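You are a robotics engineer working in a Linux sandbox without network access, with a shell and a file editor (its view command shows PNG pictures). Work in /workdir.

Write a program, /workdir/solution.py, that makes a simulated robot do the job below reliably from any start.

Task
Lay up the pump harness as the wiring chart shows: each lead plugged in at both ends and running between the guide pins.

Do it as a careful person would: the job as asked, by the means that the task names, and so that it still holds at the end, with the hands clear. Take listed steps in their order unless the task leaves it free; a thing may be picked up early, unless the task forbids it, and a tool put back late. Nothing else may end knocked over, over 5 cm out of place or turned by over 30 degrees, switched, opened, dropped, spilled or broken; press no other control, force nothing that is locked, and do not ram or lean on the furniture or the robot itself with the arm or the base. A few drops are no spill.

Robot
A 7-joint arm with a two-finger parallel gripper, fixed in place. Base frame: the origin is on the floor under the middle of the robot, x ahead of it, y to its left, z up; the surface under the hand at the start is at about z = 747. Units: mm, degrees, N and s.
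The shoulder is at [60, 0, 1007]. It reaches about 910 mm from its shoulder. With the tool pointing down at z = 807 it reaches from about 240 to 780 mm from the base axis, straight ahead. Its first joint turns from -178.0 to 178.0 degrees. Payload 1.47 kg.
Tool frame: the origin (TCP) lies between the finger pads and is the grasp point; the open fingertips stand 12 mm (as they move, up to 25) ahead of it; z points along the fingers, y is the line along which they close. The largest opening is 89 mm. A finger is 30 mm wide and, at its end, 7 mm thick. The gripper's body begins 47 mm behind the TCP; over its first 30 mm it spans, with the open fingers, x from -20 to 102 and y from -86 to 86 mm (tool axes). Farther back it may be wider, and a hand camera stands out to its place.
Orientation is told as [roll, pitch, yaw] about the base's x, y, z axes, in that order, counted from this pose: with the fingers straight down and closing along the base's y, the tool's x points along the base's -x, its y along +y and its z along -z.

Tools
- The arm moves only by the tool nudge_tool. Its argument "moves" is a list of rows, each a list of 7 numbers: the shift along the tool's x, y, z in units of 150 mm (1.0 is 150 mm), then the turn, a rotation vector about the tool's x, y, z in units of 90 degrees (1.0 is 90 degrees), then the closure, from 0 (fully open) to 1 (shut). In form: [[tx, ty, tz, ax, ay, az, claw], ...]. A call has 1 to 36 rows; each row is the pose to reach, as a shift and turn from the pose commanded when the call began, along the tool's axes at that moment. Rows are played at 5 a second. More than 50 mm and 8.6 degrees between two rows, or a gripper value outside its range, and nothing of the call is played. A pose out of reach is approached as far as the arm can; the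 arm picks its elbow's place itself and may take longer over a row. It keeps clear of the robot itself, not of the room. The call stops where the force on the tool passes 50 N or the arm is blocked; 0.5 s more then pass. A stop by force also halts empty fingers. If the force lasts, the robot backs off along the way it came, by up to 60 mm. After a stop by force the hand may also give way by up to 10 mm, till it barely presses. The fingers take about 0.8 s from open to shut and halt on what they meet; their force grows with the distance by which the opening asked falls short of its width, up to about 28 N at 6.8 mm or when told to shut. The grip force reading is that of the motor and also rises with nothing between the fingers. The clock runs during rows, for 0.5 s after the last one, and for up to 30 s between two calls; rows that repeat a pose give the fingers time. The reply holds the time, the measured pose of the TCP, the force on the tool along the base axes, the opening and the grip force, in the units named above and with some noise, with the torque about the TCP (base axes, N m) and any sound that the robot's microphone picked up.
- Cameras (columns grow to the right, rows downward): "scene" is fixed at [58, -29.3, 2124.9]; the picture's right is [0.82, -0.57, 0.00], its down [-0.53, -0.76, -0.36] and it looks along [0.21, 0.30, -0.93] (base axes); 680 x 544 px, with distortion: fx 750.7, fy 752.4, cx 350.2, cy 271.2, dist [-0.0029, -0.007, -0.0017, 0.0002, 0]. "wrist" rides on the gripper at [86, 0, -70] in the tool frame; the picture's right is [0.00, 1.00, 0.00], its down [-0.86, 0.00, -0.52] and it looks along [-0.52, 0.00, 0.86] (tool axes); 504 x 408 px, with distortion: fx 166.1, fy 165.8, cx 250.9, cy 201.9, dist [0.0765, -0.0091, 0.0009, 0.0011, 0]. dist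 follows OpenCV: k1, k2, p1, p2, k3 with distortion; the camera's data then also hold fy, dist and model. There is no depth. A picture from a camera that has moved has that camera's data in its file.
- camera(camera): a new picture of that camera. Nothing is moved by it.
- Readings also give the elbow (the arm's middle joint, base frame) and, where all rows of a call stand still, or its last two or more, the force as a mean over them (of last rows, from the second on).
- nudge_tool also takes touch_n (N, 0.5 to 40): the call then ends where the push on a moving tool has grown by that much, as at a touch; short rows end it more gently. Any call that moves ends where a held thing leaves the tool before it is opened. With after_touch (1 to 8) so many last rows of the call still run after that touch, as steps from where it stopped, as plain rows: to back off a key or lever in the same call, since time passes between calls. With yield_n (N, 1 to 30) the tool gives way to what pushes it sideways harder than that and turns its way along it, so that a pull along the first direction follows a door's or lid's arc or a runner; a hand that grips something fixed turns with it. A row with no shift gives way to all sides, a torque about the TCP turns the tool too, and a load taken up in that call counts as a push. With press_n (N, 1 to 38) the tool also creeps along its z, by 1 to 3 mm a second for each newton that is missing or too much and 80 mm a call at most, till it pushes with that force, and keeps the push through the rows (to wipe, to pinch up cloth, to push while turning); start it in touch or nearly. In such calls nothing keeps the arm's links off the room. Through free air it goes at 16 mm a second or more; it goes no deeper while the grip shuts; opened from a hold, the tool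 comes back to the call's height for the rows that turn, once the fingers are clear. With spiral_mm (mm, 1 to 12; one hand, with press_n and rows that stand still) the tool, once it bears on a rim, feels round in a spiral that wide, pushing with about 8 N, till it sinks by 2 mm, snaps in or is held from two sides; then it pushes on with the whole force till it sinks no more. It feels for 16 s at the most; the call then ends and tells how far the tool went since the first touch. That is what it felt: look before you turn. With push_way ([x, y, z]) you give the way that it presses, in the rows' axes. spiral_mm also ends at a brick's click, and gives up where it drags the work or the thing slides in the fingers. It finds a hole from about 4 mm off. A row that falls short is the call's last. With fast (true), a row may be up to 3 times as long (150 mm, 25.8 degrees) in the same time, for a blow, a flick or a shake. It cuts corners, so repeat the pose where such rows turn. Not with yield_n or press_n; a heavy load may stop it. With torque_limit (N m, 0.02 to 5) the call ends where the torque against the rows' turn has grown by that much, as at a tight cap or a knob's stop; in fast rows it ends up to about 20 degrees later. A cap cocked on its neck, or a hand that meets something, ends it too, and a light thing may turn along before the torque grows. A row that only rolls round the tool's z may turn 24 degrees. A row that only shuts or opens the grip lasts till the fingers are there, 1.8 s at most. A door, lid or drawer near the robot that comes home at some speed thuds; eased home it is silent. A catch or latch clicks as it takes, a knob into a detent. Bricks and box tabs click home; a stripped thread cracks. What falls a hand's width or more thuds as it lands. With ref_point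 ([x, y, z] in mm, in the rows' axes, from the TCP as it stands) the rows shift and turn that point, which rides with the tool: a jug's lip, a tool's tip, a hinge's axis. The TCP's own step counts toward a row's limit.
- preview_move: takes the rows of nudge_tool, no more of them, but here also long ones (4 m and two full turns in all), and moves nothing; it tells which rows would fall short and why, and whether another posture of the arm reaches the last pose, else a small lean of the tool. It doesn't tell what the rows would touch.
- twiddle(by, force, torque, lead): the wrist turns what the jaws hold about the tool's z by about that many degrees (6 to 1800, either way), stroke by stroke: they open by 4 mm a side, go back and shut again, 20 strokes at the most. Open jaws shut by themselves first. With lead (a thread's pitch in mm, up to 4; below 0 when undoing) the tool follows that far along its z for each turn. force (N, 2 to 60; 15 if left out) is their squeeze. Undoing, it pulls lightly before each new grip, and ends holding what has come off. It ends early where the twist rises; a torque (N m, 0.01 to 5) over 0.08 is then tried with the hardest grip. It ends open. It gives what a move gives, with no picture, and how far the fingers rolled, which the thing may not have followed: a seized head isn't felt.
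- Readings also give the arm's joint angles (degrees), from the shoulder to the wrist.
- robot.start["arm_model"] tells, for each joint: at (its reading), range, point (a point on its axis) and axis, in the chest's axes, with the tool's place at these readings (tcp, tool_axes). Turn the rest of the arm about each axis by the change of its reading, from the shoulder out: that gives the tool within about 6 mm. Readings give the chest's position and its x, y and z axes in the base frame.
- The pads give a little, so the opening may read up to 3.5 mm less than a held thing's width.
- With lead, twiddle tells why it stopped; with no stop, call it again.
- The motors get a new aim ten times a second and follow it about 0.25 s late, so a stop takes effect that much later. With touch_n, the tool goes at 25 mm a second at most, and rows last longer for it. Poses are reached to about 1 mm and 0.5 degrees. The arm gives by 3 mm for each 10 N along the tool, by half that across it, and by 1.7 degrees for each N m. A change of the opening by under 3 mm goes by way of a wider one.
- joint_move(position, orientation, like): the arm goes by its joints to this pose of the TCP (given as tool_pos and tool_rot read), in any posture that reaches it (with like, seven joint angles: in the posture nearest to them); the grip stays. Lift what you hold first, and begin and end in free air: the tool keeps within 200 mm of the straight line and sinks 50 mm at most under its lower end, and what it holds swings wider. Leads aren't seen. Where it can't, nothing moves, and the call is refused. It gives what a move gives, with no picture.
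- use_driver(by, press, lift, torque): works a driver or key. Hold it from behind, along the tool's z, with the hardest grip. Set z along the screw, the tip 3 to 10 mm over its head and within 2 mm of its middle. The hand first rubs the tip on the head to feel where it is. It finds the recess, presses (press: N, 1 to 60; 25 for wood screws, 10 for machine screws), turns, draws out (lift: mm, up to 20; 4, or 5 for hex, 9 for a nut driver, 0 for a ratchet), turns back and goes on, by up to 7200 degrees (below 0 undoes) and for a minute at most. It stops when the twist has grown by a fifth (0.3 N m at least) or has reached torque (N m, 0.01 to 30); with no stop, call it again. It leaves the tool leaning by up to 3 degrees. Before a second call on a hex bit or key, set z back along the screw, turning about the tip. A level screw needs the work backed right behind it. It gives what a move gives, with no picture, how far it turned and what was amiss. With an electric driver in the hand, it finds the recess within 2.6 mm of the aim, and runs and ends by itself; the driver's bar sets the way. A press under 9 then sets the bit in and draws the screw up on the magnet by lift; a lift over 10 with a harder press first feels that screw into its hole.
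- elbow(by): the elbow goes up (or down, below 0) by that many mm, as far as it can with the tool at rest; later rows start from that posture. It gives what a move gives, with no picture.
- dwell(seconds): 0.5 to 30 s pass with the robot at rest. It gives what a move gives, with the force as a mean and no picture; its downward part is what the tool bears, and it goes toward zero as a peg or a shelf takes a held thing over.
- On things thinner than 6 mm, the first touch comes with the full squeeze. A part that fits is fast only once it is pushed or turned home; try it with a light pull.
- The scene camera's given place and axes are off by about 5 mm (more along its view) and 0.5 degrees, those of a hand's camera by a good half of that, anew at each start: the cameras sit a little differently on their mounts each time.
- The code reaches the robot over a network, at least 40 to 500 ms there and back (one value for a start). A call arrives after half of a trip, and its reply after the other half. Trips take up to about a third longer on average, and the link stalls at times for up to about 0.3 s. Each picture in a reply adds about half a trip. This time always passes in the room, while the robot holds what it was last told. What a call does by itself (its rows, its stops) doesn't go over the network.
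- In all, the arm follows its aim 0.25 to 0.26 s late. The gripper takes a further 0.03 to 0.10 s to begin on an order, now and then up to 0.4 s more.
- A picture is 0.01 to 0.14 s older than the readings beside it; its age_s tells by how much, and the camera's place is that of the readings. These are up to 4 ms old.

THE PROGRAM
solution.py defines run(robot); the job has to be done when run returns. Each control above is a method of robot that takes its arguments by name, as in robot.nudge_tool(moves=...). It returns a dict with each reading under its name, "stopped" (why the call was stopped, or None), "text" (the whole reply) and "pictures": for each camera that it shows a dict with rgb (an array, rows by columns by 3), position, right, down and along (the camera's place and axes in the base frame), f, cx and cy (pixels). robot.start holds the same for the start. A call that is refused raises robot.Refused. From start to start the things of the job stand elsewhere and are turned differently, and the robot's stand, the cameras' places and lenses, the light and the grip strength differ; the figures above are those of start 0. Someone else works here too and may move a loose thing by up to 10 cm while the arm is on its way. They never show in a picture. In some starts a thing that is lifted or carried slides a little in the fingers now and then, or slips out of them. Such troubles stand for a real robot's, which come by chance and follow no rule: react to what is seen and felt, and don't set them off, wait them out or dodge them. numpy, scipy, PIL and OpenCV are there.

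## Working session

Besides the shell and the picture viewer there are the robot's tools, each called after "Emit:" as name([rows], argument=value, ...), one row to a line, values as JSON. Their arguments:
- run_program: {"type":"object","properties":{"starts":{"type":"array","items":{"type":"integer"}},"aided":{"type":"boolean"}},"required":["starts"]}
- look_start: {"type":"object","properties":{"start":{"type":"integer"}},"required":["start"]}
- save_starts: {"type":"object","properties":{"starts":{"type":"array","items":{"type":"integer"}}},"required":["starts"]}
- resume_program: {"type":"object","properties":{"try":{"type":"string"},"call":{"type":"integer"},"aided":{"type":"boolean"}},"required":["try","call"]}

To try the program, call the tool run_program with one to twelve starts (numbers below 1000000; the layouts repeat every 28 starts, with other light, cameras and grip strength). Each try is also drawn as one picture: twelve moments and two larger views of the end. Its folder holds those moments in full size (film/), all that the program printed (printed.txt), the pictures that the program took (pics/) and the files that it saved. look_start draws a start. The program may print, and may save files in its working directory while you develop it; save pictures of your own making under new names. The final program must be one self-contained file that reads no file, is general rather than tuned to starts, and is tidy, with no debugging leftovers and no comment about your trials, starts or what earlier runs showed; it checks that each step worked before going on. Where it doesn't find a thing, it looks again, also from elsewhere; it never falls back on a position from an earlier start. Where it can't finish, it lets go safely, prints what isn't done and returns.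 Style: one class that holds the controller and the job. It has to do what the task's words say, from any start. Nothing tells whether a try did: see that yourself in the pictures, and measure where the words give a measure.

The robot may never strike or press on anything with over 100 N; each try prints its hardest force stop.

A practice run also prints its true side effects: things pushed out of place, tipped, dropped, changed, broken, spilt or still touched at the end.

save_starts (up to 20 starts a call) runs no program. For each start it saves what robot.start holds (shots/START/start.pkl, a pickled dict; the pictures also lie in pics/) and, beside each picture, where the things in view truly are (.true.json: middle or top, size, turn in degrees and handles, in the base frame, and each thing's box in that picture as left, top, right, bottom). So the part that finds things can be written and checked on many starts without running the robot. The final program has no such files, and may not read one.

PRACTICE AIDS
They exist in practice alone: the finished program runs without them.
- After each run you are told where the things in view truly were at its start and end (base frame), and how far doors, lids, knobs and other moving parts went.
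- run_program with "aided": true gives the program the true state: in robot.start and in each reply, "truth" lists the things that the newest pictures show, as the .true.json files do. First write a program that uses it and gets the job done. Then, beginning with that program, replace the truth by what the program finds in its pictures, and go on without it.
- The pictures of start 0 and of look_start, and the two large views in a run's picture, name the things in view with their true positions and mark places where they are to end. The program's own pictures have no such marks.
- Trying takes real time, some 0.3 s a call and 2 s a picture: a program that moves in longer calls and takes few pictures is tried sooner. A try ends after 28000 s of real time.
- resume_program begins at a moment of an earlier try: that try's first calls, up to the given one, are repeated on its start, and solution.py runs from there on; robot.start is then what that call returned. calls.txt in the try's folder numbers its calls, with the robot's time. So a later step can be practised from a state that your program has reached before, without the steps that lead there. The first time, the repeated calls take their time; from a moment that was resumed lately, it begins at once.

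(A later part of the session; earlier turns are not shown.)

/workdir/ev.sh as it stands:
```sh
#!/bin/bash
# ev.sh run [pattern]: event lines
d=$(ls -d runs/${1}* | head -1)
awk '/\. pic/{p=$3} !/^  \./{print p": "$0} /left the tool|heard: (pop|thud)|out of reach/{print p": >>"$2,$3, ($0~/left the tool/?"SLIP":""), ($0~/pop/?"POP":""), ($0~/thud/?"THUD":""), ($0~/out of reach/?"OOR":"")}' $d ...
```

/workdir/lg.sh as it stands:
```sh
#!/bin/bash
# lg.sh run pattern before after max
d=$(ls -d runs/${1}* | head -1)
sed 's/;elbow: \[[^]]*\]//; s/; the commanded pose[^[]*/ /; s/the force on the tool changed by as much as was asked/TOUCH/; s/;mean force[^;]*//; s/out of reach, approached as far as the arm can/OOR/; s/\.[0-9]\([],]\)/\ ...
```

Emit:
run_program(starts=[10,1,6,16,4,19], aided=true)

```text
start 10: the program ran to its end; ended at 5457 s after 3349 calls; force stops 0; side effects: none; picture: runs/022_start10/film.png
truly, at the start (base frame, mm): red harness lead middle [505.0, 344.0, 744.0]; red harness plug middle [367.0, 345.0, 746.0], turned -81.0 degrees; red harness plug middle [385.0, 288.0, 746.0], turned -82.0 degrees; blue harness lead middle [512.0, -293.0, 743.0]; blue harness plug middle [404.0, -215.0, 746.0], turned -116.0 degrees; blue harness plug middle [384.0, -254.0, 746.0], turned -116.0 degrees; yellow harness lead middle [524.0, -354.0, 743.0]; yellow harness plug middle [396.0, -313.0, 746.0], turned -67.0 degrees; yellow harness plug middle [413.0, -354.0, 746.0], turned -67.0 degrees; green harness lead middle [452.0, 366.0, 743.0]; green harness plug middle [351.0, 454.0, 746.0], turned -119.0 degrees; green harness plug middle [328.0, 416.0, 746.0], turned -123.0 degrees; black harness lead middle [366.0, 205.0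, 743.0]; black harness plug middle [248.0, 204.0, 746.0], turned -104.0 degrees; black harness plug middle [237.0, 162.0, 746.0], turned -104.0 degrees; lid middle [780.0, -500.0, 900.0], turned -90.0 degrees
truly, at the end (base frame, mm): red harness lead middle [480.0, -55.0, 811.0]; red harness plug middle [412.0, -11.0, 770.0], turned 94.0 degrees; red harness plug middle [387.0, -135.0, 785.0], turned -10.0 degrees; blue harness lead middle [397.0, -48.0, 824.0]; blue harness plug middle [443.0, 61.0, 762.0], turned -64.0 degrees; blue harness plug middle [286.0, -61.0, 748.0], turned 10.0 degrees; yellow harness lead middle [423.0, -7.0, 795.0]; yellow harness plug middle [425.0, 135.0, 786.0], turned -10.0 degrees; yellow harness plug middle [349.0, -135.0, 786.0], turned -47.0 degrees; green harness lead middle [444.0, 5.0, 808.0]; green harness plug middle [387.0, 135.0, 788.0], turned -170.0 degrees; green harness plug middle [463.0, -135.0, 787.0], turned -48.0 degrees; black harness lead middle [390.0, 8.0, 810.0]; black harness plug middle [426.0, -135.0, 786.0], turned -6.0 degrees; black harness plug middle [349.0, 135.0, 785.0], turned -131.0 degrees; wiring chart middle [679.0, -16.0, 873.0], turned -85.0 degrees
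black: the plug lies too awkwardly to grip
yellow: the plug lies too awkwardly to grip
yellow: the plug lies too awkwardly to grip
yellow: the fingers met something beside the plug
green: the fingers did not close on the plug alone
green: the plug lies too awkwardly to grip
red: the plug lies too awkwardly to grip
red: the plug lies too awkwardly to grip
blue: the plug lies too awkwardly to grip
blue: the fingers did not close on the cable alone
blue: the plug lies too awkwardly to grip
blue: the fingers did not close on the cable alone
blue: the plug lies too awkwardly to grip
red: the fingers did not close on the cable alone
red: the fingers did not close on the cable alone
red: the plug lies too awkwardly to grip
red: the fingers did not close on the cable alone
the arm was stopped (out of reach)
the arm was stopped (out of reach)
not done: the red lead is not plugged into 1
not done: the blue lead is not plugged into 2 and A
3 of 5 leads are plugged in and run between the guide pins

start 1: the program ran to its end; ended at 6383 s after 3364 calls; force stops 0; side effects: none; picture: runs/022_start1/film.png
truly, at the start (base frame, mm): red harness lead middle [113.0, 715.0, 744.0]; red harness plug middle [26.0, 611.0, 746.0], turned -38.0 degrees; red harness plug middle [50.0, 601.0, 746.0], turned -38.0 degrees; blue harness lead middle [447.0, 324.0, 752.0]; blue harness plug middle [329.0, 264.0, 746.0], turned -41.0 degrees; blue harness plug middle [363.0, 235.0, 746.0], turned -41.0 degrees; yellow harness lead middle [523.0, 237.0, 743.0]; yellow harness plug middle [413.0, 161.0, 746.0], turned -46.0 degrees; yellow harness plug middle [444.0, 130.0, 746.0], turned -46.0 degrees; green harness lead middle [64.0, 703.0, 744.0]; green harness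 plug middle [-59.0, 668.0, 746.0], turned -59.0 degrees; green harness plug middle [-48.0, 622.0, 746.0], turned -58.0 degrees; black harness lead middle [176.0, 607.0, 743.0]; black harness plug middle [89.0, 537.0, 746.0], turned -73.0 degrees; black harness plug middle [102.0, 495.0, 746.0], turned -73.0 degrees
truly, at the end (base frame, mm): red harness lead middle [327.0, 512.0, 813.0]; red harness plug middle [299.0, 630.0, 778.0], turned 84.0 degrees; red harness plug middle [404.0, 355.0, 786.0], turned 174.0 degrees; blue harness lead middle [405.0, 505.0, 797.0]; blue harness plug middle [267.0, 599.0, 786.0], turned -102.0 degrees; blue harness plug middle [412.0, 429.0, 764.0], turned -109.0 degrees; yellow harness lead middle [336.0, 452.0, 808.0]; yellow harness plug middle [240.0, 573.0, 785.0], turned -111.0 degrees; yellow harness plug middle [378.0, 328.0, 785.0], turned 62.0 degrees; green harness lead middle [329.0, 496.0, 815.0]; green harness plug middle [213.0, 546.0, 785.0], turned -114.0 degrees; green harness plug middle [458.0, 409.0, 785.0], turned 42.0 degrees; black harness lead middle [303.0, 446.0, 789.0]; black harness plug middle [187.0, 519.0, 785.0], turned 71.0 degrees; black harness plug middle [432.0, 382.0, 786.0], turned 34.0 degrees
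blue: the fingers did not close on the cable alone
red: the fingers met something beside the plug
red: the fingers met something beside the plug
green: the arm was stopped (out of reach)
the arm was stopped (out of reach)
the fingers did not close on the cable alone
blue: the plug lies too awkwardly to grip
not done: the red lead is not plugged into 1
not done: the blue lead is not plugged into A
3 of 5 leads are plugged in and run between the guide pins

start 6: the program ran to its end; ended at 5642 s after 3252 calls; force stops 0; side effects: none; picture: runs/022_start6/film.png
truly, at the start (base frame, mm): red harness lead middle [468.0, 431.0, 743.0]; red harness plug middle [334.0, 433.0, 746.0], turned -81.0 degrees; red harness plug middle [341.0, 389.0, 746.0], turned -81.0 degrees; blue harness lead middle [446.0, -136.0, 743.0]; blue harness plug middle [313.0, -127.0, 746.0], turned -85.0 degrees; blue harness plug middle [317.0, -170.0, 746.0], turned -85.0 degrees; yellow harness lead middle [525.0, -300.0, 743.0]; yellow harness plug middle [419.0, -219.0, 746.0], turned -118.0 degrees; yellow harness plug middle [399.0, -258.0, 746.0], turned -118.0 degrees; green harness lead middle [508.0, 608.0, 743.0]; green harness plug middle [375.0, 596.0, 746.0], turned -75.0 degrees; green harness plug middle [386.0, 553.0, 746.0], turned -75.0 degrees; black harness lead middle [392.0, 309.0, 743.0]; black harness plug middle [273.0, 318.0, 746.0], turned -109.0 degrees; black harness plug middle [259.0, 276.0, 746.0], turned -109.0 degrees; wiring chart middle [714.0, 1.0, 873.0], turned -88.0 degrees
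truly, at the end (base frame, mm): red harness lead middle [442.0, 95.0, 799.0]; red harness plug middle [500.0, 234.0, 786.0], turned -29.0 degrees; red harness plug middle [387.0, -35.0, 786.0], turned -6.0 degrees; blue harness lead middle [485.0, 61.0, 789.0]; blue harness plug middle [463.0, 235.0, 786.0], turned -176.0 degrees; blue harness plug middle [519.0, -97.0, 751.0], turned 70.0 degrees; yellow harness lead middle [412.0, 95.0, 815.0]; yellow harness plug middle [425.0, 235.0, 787.0], turned -168.0 degrees; yellow harness plug middle [349.0, -34.0, 785.0], turned -51.0 degrees; green harness lead middle [447.0, 105.0, 810.0]; green harness plug middle [387.0, 235.0, 785.0], turned -130.0 degrees; green harness plug middle [463.0, -35.0, 786.0], turned -4.0 degrees; black harness lead middle [399.0, 104.0, 797.0]; black harness plug middle [349.0, 235.0, 786.0], turned -175.0 degrees; black harness plug middle [426.0, -35.0, 786.0], turned -1.0 degrees; wiring chart middle [714.0, 1.0, 873.0], turned -88.0 degrees
red: the fingers did not close on the cable alone
red: the plug lies too awkwardly to grip
the fingers did not close on the cable alone
green: the arm was stopped (out of reach)
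green: the arm was stopped (out of reach)
green: the arm was stopped (out of reach)
green: the arm was stopped (out of reach)
green: the arm was stopped (out of reach)
green: the arm was stopped (out of reach)
green: the arm was stopped (out of reach)
green: the arm was stopped (out of reach)
green: the arm was stopped (out of reach)
green: the arm was stopped (out of reach)
red: the fingers did not close on the cable alone
the arm was stopped (out of reach)
blue: the fingers did not close on the cable alone
blue: the fingers did not close on the cable alone
blue: the fingers did not close on the cable alone
blue: the fingers did not close on the cable alone
blue: the fingers did not close on the cable alone
not done: the blue lead is not plugged into A
4 of 5 leads are plugged in and run between the guide pins

start 16: the program ran to its end; ended at 5252 s after 3203 calls; force stops 0; side effects: none; picture: runs/022_start16/film.png
truly, at the start (base frame, mm): red harness lead middle [361.0, 401.0, 743.0]; red harness plug middle [242.0, 342.0, 746.0], turned -55.0 degrees; red harness plug middle [266.0, 306.0, 746.0], turned -55.0 degrees; blue harness lead middle [520.0, -227.0, 743.0]; blue harness plug middle [386.0, -245.0, 746.0], turned -66.0 degrees; blue harness plug middle [404.0, -286.0, 746.0], turned -66.0 degrees; yellow harness lead middle [523.0, -373.0, 743.0]; yellow harness plug middle [389.0, -366.0, 746.0], turned -83.0 degrees; yellow harness plug middle [394.0, -410.0, 746.0], turned -83.0 degrees; green harness lead middle [471.0, 426.0, 744.0]; green harness plug middle [348.0, 475.0, 747.0], turned -102.0 degrees; green harness plug middle [343.0, 453.0, 746.0], turned -111.0 degrees; black harness lead middle [360.0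, 67.0, 762.0]; black harness plug middle [257.0, 140.0, 746.0], turned -116.0 degrees; black harness plug middle [238.0, 101.0, 746.0], turned -116.0 degrees; wiring chart middle [726.0, 106.0, 873.0], turned -101.0 degrees
truly, at the end (base frame, mm): red harness lead middle [425.0, 7.0, 797.0]; red harness plug middle [501.0, 135.0, 785.0], turned -22.0 degrees; red harness plug middle [387.0, -135.0, 785.0], turned -5.0 degrees; blue harness lead middle [528.0, -16.0, 778.0]; blue harness plug middle [463.0, 135.0, 787.0], turned -172.0 degrees; blue harness plug middle [468.0, -88.0, 763.0], turned 5.0 degrees; yellow harness lead middle [410.0, -16.0, 811.0]; yellow harness plug middle [425.0, 136.0, 785.0], turned -173.0 degrees; yellow harness plug middle [349.0, -135.0, 785.0], turned 41.0 degrees; green harness lead middle [497.0, -93.0, 765.0]; green harness plug middle [468.0, -186.0, 746.0], turned 64.0 degrees; green harness plug middle [340.0, -6.0, 760.0], turned 118.0 degrees; black harness lead middle [330.0, -10.0, 844.0]; black harness plug middle [425.0, -135.0, 785.0], turned -44.0 degrees; black harness plug middle [349.0, 136.0, 786.0], turned 144.0 degrees; wiring chart middle [726.0, 106.0, 873.0], turned -101.0 degrees
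black: the plug lies too awkwardly to grip
black: the plug lies too awkwardly to grip
black: the plug lies too awkwardly to grip
black: the plug lies too awkwardly to grip
black: the cable could not be followed
black: the plug lies too awkwardly to grip
black: the plug lies too awkwardly to grip
black: the plug lies too awkwardly to grip
black: the plug lies too awkwardly to grip
black: the plug lies too awkwardly to grip
blue: the fingers did not close on the cable alone
red: the fingers met something beside the plug
red: the fingers met something beside the plug
red: the cable could not be followed
red: the fingers met something beside the plug
red: the fingers met something beside the plug
red: the plug lies too awkwardly to grip
red: the plug lies too awkwardly to grip
red: the plug lies too awkwardly to grip
red: the plug lies too awkwardly to grip
black: the plug lies too awkwardly to grip
black: the cable could not be followed
no stretch of the cable shows well enough to grip
no stretch of the cable shows well enough to grip
no stretch of the cable shows well enough to grip
no stretch of the cable shows well enough to grip
blue: the plug lies too awkwardly to grip
the arm was stopped (out of reach)
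the arm was stopped (out of reach)
the fingers did not close on the cable alone
the fingers did not close on the cable alone
the fingers did not close on the cable alone
the fingers did not close on the cable alone
not done: the red lead was not seen between the guide pins
not done: the blue lead is not plugged into A
not done: the green lead is not plugged into 4 and B
not done: the black lead was not seen between the guide pins
1 of 5 leads are plugged in and run between the guide pins

start 4: the program ran to its end; ended at 3815 s after 2246 calls; force stops 0; side effects: none; picture: runs/022_start4/film.png
truly, at the start (base frame, mm): red harness lead middle [444.0, 287.0, 743.0]; red harness plug middle [311.0, 285.0, 746.0], turned -80.0 degrees; red harness plug middle [318.0, 241.0, 746.0], turned -80.0 degrees; blue harness lead middle [506.0, -259.0, 743.0]; blue harness plug middle [369.0, -265.0, 746.0], turned -67.0 degrees; blue harness plug middle [387.0, -305.0, 746.0], turned -67.0 degrees; yellow harness lead middle [585.0, -416.0, 743.0]; yellow harness plug middle [459.0, -371.0, 746.0], turned -100.0 degrees; yellow harness plug middle [452.0, -415.0, 746.0], turned -100.0 degrees; green harness lead middle [555.0, 395.0, 743.0]; green harness plug middle [424.0, 369.0, 746.0], turned -69.0 degrees; green harness plug middle [439.0, 328.0, 746.0], turned -69.0 degrees; black harness lead middle [436.0, 175.0, 743.0]; black harness plug middle [302.0, 182.0, 746.0], turned -83.0 degrees; black harness plug middle [307.0, 138.0, 746.0], turned -83.0 degrees
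truly, at the end (base frame, mm): red harness lead middle [509.0, -21.0, 800.0]; red harness plug middle [591.0, 90.0, 760.0], turned -129.0 degrees; red harness plug middle [437.0, -185.0, 785.0], turned -7.0 degrees; blue harness lead middle [523.0, -68.0, 800.0]; blue harness plug middle [513.0, 85.0, 786.0], turned -178.0 degrees; blue harness plug middle [551.0, -185.0, 785.0], turned -25.0 degrees; yellow harness lead middle [462.0, -51.0, 820.0]; yellow harness plug middle [475.0, 85.0, 785.0], turned -176.0 degrees; yellow harness plug middle [399.0, -185.0, 785.0], turned -5.0 degrees; green harness lead middle [493.0, -47.0, 822.0]; green harness plug middle [437.0, 85.0, 785.0], turned -174.0 degrees; green harness plug middle [513.0, -185.0, 786.0], turned -5.0 degrees; black harness lead middle [449.0, -54.0, 817.0]; black harness plug middle [475.0, -185.0, 786.0], turned -6.0 degrees; black harness plug middle [399.0, 85.0, 785.0], turned -132.0 degrees
black: the plug lies too awkwardly to grip
blue: the fingers did not close on the cable alone
not done: the red lead is not plugged into 1
4 of 5 leads are plugged in and run between the guide pins

start 19: the program ran to its end; ended at 159 s after 71 calls; force stops 0; side effects: none; picture: runs/022_start19/film.png
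truly, at the start (base frame, mm): red harness lead middle [460.0, 347.0, 743.0]; red harness plug middle [327.0, 336.0, 746.0], turned -76.0 degrees; red harness plug middle [337.0, 294.0, 746.0], turned -76.0 degrees; blue harness lead middle [384.0, -224.0, 743.0]; blue harness plug middle [272.0, -153.0, 746.0], turned -90.0 degrees; blue harness plug middle [271.0, -197.0, 746.0], turned -90.0 degrees; yellow harness lead middle [419.0, -345.0, 743.0]; yellow harness plug middle [290.0, -380.0, 746.0], turned -65.0 degrees; yellow harness plug middle [308.0, -420.0, 746.0], turned -65.0 degrees; green harness lead middle [539.0, 460.0, 743.0]; green harness plug middle [405.0, 466.0, 746.0], turned -83.0 degrees; green harness plug middle [410.0, 422.0, 746.0], turned -83.0 degrees; black harness lead middle [314.0, 195.0, 743.0]; black harness plug middle [237.0, 134.0, 746.0], turned -89.0 degrees; black harness plug middle [237.0, 90.0, 746.0], turned -89.0 degrees
truly, at the end (base frame, mm): red harness lead middle [460.0, 347.0, 743.0]; red harness plug middle [327.0, 336.0, 746.0], turned -76.0 degrees; red harness plug middle [337.0, 294.0, 746.0], turned -76.0 degrees; blue harness lead middle [384.0, -224.0, 743.0]; blue harness plug middle [272.0, -153.0, 746.0], turned -90.0 degrees; blue harness plug middle [271.0, -197.0, 746.0], turned -90.0 degrees; yellow harness lead middle [419.0, -345.0, 743.0]; yellow harness plug middle [290.0, -380.0, 746.0], turned -65.0 degrees; yellow harness plug middle [308.0, -420.0, 746.0], turned -65.0 degrees; green harness lead middle [539.0, 460.0, 743.0]; green harness plug middle [405.0, 466.0, 746.0], turned -83.0 degrees; green harness plug middle [410.0, 422.0, 746.0], turned -83.0 degrees; black harness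 lead middle [314.0, 195.0, 743.0]; black harness plug middle [237.0, 134.0, 746.0], turned -89.0 degrees; black harness plug middle [237.0, 90.0, 746.0], turned -89.0 degrees
the sockets could not be measured
not done: the red lead is not plugged into 1 and D
not done: the blue lead is not plugged into 2 and A
not done: the yellow lead is not plugged into 3 and E
not done: the green lead is not plugged into 4 and B
not done: the black lead is not plugged into 5 and C
0 of 5 leads are plugged in and run between the guide pins
```

```bash
cd /workdir && W=150 ./ev.sh 022_start4 | head -120
```

```text
13: LEAD black
16: PLUG black fit 0.81 at [-173 232 -27] h 7 p 7
19: PLUG black fit 0.58 at [-160 189 -19] h -167 p -54
19: !! black: the plug lies too awkwardly to grip
23: PLUG black fit 0.78 at [-172 232 -26] h 7 p -1
26: PLUG black fit 0.86 at [-174 232 -28] h 4 p 0
26: DEPTH 3.9 3.9 0.0
26: SPOT [-92 275 -28]
27: HANG tip [-176 118 410] h 84 [([-241.0 111.0 7.0] 17)]
28: HANG tip [-100 205 410] h 84 [([-109.0 213.0 -3.0] 9)]
29: HANG tip [-100 205 410] h 84 [([-53.0 281.0 0.0] 3)]
30: HANG tip [-100 205 350] h 84 [([-90.0 282.0 -12.0] 18)]
31: HANG tip [ 0 -131 135] h 84 [([-86.0 242.0 -25.0] 74)]
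34: PLUG black fit 0.82 at [-79 230 -22] h -73 p 24
37: PLUG black fit 0.88 at [-79 230 -22] h -74 p 25
37: DEPTH 7 7.0 0.0
42: PATHS bla:450 x[[-121 -8]] u0
42: LAY black 235
42: GRASP 450 260 [-106.7 -51.9 -8.7 0.7] h -29 t 20 r 0.0 cost 12.1
48: PATHS bla:464 x[[-8 -4]] u0
54: LEAD blue
57: PLUG blue fit 0.85 at [-106 -215 -27] h 22 p -1
60: PLUG blue fit 0.96 at [-106 -215 -28] h 23 p 0
60: DEPTH 3.9 3.9 0.0
60: SPOT [ 97 -281 -28]
61: HANG tip [ -96 -186 410] h -84 [([-92.0 -225.0 9.0] 10)]
62: HANG tip [ 89 -211 410] h -84 [([99.0 -261.0 2.0] 11)]
63: HANG tip [ 89 -211 410] h -84 [([84.0 -265.0 2.0] 9)]
64: HANG tip [ 89 -211 350] h -84 [([60.0 -260.0 -12.0] 20)]
65: HANG tip [ 38 131 135] h -84 [([64.0 -236.0 -24.0] 73)]
77: SPOT [ 93 -253 -28]
82: TEASE 30 30.0
82: GRASP 420 30 [ 54.4 -153.9 0.8 1 ] h 83 t 0 r 0.0 cost 7.8
82: !! blue: the fingers did not close on the cable alone
95: SPOT [ 93 -253 -28]
100: TEASE 110 28.0
100: GRASP 422 78 [ 68.6 -110.3 2 1 ] h 66 t 0 r 0.0 cost 2.0
112: SPOT [ 93 -253 -28]
117: TEASE 60 30.0
117: GRASP 420 30 [ 49.6 -145.4 3 0.9] h 74 t 0 r 0.0 cost 3.0
129: SPOT [ 93 -253 -28]
134: TEASE 170 26.0
134: GRASP 424 138 [101.2 -78.1 -12.2 1 ] h 44 t 0 r -8.0 cost 3.1
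137: PLUG blue fit 0.98 at [ 33 -208 -22] h 127 p 26
140: PLUG blue fit 0.95 at [ 32 -207 -22] h 125 p 26
140: DEPTH 7 7.0 0.0
145: PATHS blu:450 x[[157 -4]] u0 | bla:460 x[[-9 -7]] u0
145: LAY blue 218
145: GRASP 450 236 [161 -15 -4.8 1 ] h -79 t 10 r 16.0 cost 2.2
151: PATHS blu:452 x[[7 8]] u0 | bla:464 x[[-9 -8]] u0
157: LEAD red
160: PLUG red fit 0.83 at [-157 292 -26] h 9 p -1
163: PLUG red fit 0.98 at [-158 291 -28] h 10 p 0
163: DEPTH 3.9 4.6 0.0
163: SPOT [ 84 267 -28]
164: HANG tip [-173 265 411] h 84 [([-156.0 311.0 2.0] 5)]
165: HANG tip [ 77 197 410] h 84 [([130.0 235.0 -7.0] 8)]
166: HANG tip [ 77 197 410] h 84 [([64.0 248.0 -8.0] 2)]
167: HANG tip [ 77 197 350] h 84 [([122.0 248.0 -17.0] 44)]
168: HANG tip [ -38 -130 135] h 84 [([108.0 227.0 -28.0] 90)]
180: SPOT [ 95 234 -28]
185: TEASE 30 30.0
185: GRASP 420 150 [26.7 83.1 72 1 ] h -60 t 20 r 0.0 cost 24.0
188: PLUG red fit 0.84 at [-11 26 -12] h 121 p 7
191: PLUG red fit 0.79 at [-11 27 -14] h 123 p 7
191: DEPTH 7.0 0.6 0.0
191: LAYOUT True
191: SPOT [ 95 234 -28]
203: SPOT [ 95 234 -28]
208: TEASE 110 26.0
208: GRASP 424 98 [59.9 88.2 -0.5 1 ] h -90 t -8 r 0.0 cost 3.2
220: SPOT [ 95 234 -28]
225: TEASE 60 32.0
225: GRASP 418 26 [-21 146.7 23.4 0.9] h 56 t -20 r 0.0 cost 8.2
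237: SPOT [ 95 234 -28]
242: TEASE 170 34.0
242: GRASP 416 134 [77.6 48.2 55 1 ] h -58 t 13 r 0.0 cost 2.3
254: SPOT [ 95 234 -28]
259: TEASE 30 42.0
259: GRASP 408 50 [ 53.5 118.4 70.8 1 ] h -71 t 20 r 0.0 cost 12.0
271: SPOT [ 95 234 -28]
276: TEASE 110 42.0
276: GRASP 408 66 [ 57.2 105.4 64.1 1 ] h -74 t -3 r 0.0 cost 1.4
288: SPOT [ 95 234 -28]
293: TEASE 60 38.0
293: GRASP 412 26 [ 31.6 153.7 39.3 1 ] h -57 t 20 r 0.0 cost 6.1
305: SPOT [ 95 234 -28]
310: TEASE 170 34.0
310: GRASP 416 134 [79 51.4 37.9 1 ] h -74 t -8 r 0.0 cost 1.6
315: PATHS blu:454 x[[8 10]] u0 | bla:462 x[[-8 -5]] u0
321: LEAD yellow
324: PLUG yellow fit 0.99 at [ -16 -321 -26] h -9 p 1
327: PLUG yellow fit 0.98 at [ -16 -321 -28] h -10 p 0
327: DEPTH 3.9 3.9 0.0
327: SPOT [ -92 -275 -28]
328: HANG tip [ -30 -295 410] h -84 [([-15.0 -344.0 5.0] 5)]
329: HANG tip [-100 -205 410] h -84 [([-126.0 -253.0 -1.0] 4)]
330: HANG tip [-100 -205 410] h -84 [([-77.0 -264.0 -2.0] 3)]
331: HANG tip [-100 -205 350] h -84 [([-108.0 -268.0 -14.0] 29)]
332: HANG tip [ 0 131 135] h -84 [([-98.0 -246.0 -26.0] 79)]
335: PLUG yellow fit 0.86 at [ -79 -228 -22] h 49 p 24
338: PLUG yellow fit 0.97 at [ -80 -228 -22] h 48 p 25
338: DEPTH 7 7.0 0.0
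343: PATHS blu:456 x[[8 11]] u0 | yel:450 x[[75 50]] u0 | bla:464 x[[-6 -10]] u0
343: LAY yellow 215
343: GRASP 450 194 [ 85.9 -18.9 47.2 1 ] h -66 t -5 r 0.0 cost 1.9
349: PATHS blu:456 x[[12 -6]] u30 | yel:458 x[[7 -6]] u0 | bla:462 x[[-7 -10]] u0
349: LEAD green
352: PLUG green fit 0.98 at [-51 420 -28] h 18 p 4
355: PLUG green fit 0.95 at [-37 378 -28] h 20 p 0
355: DEPTH 3.9 3.9 0.0
355: SPOT [-76 269 -28]
356: HANG tip [-58 350 410] h 84 [([-46.0 406.0 -2.0] 3)]
357: HANG tip [-83 200 410] h 84 [([-86.0 212.0 -8.0] 8)]
358: HANG tip [-83 200 410] h 84 [([-90.0 273.0 -7.0] 1)]
359: HANG tip [-83 200 350] h 84 [([-88.0 226.0 -16.0] 42)]
360: HANG tip [ 38 -131 135] h 84 [([-78.0 206.0 -24.0] 74)]
363: PLUG green fit 0.84 at [-73 203 -23] h -29 p 27
366: PLUG green fit 0.91 at [-73 202 -23] h -30 p 22
366: DEPTH 7 7.0 0.0
```

View /workdir/runs/022_start4/film.png

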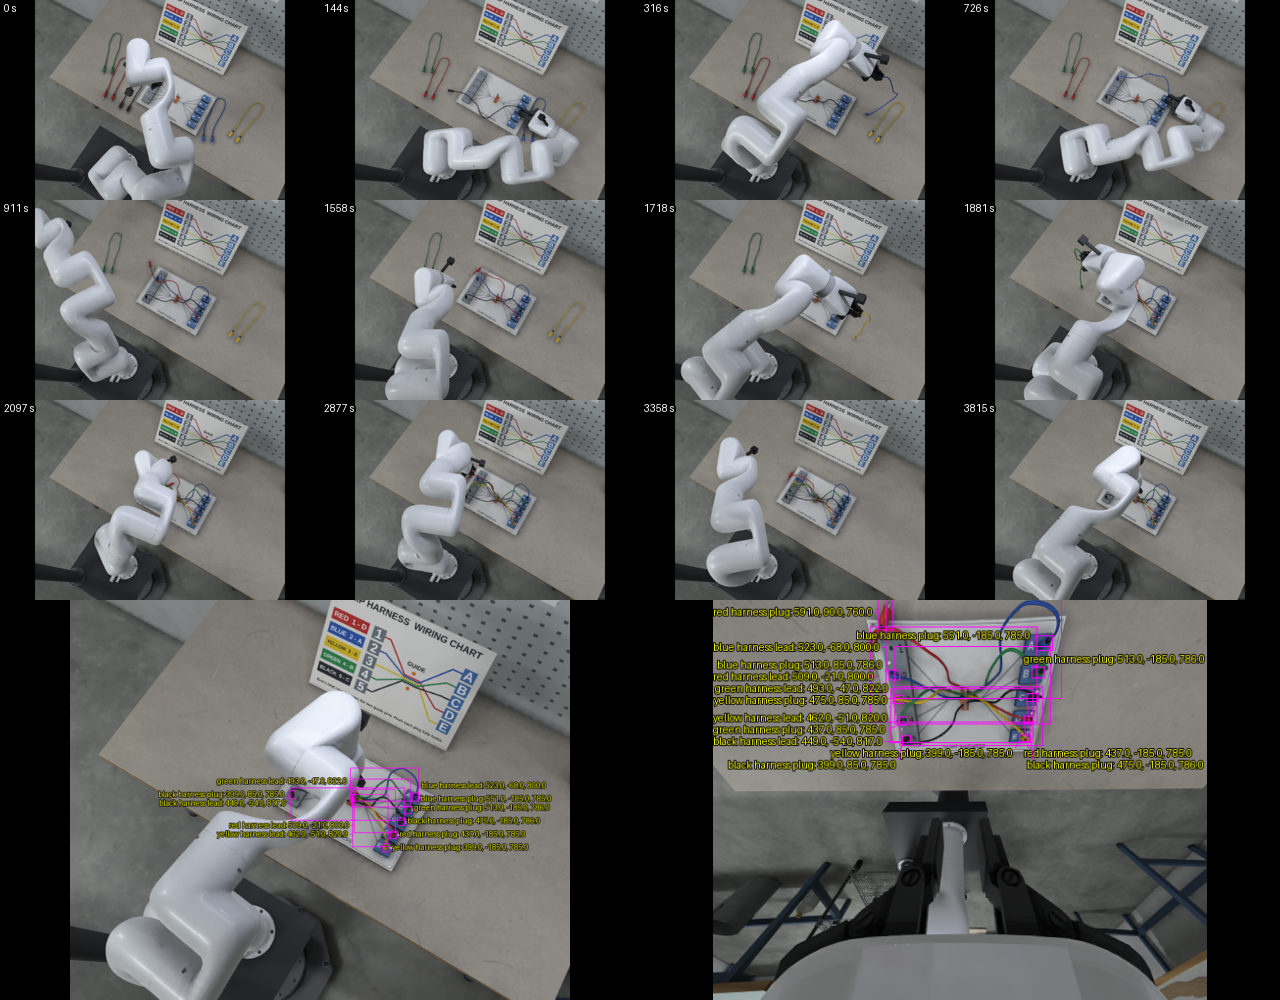

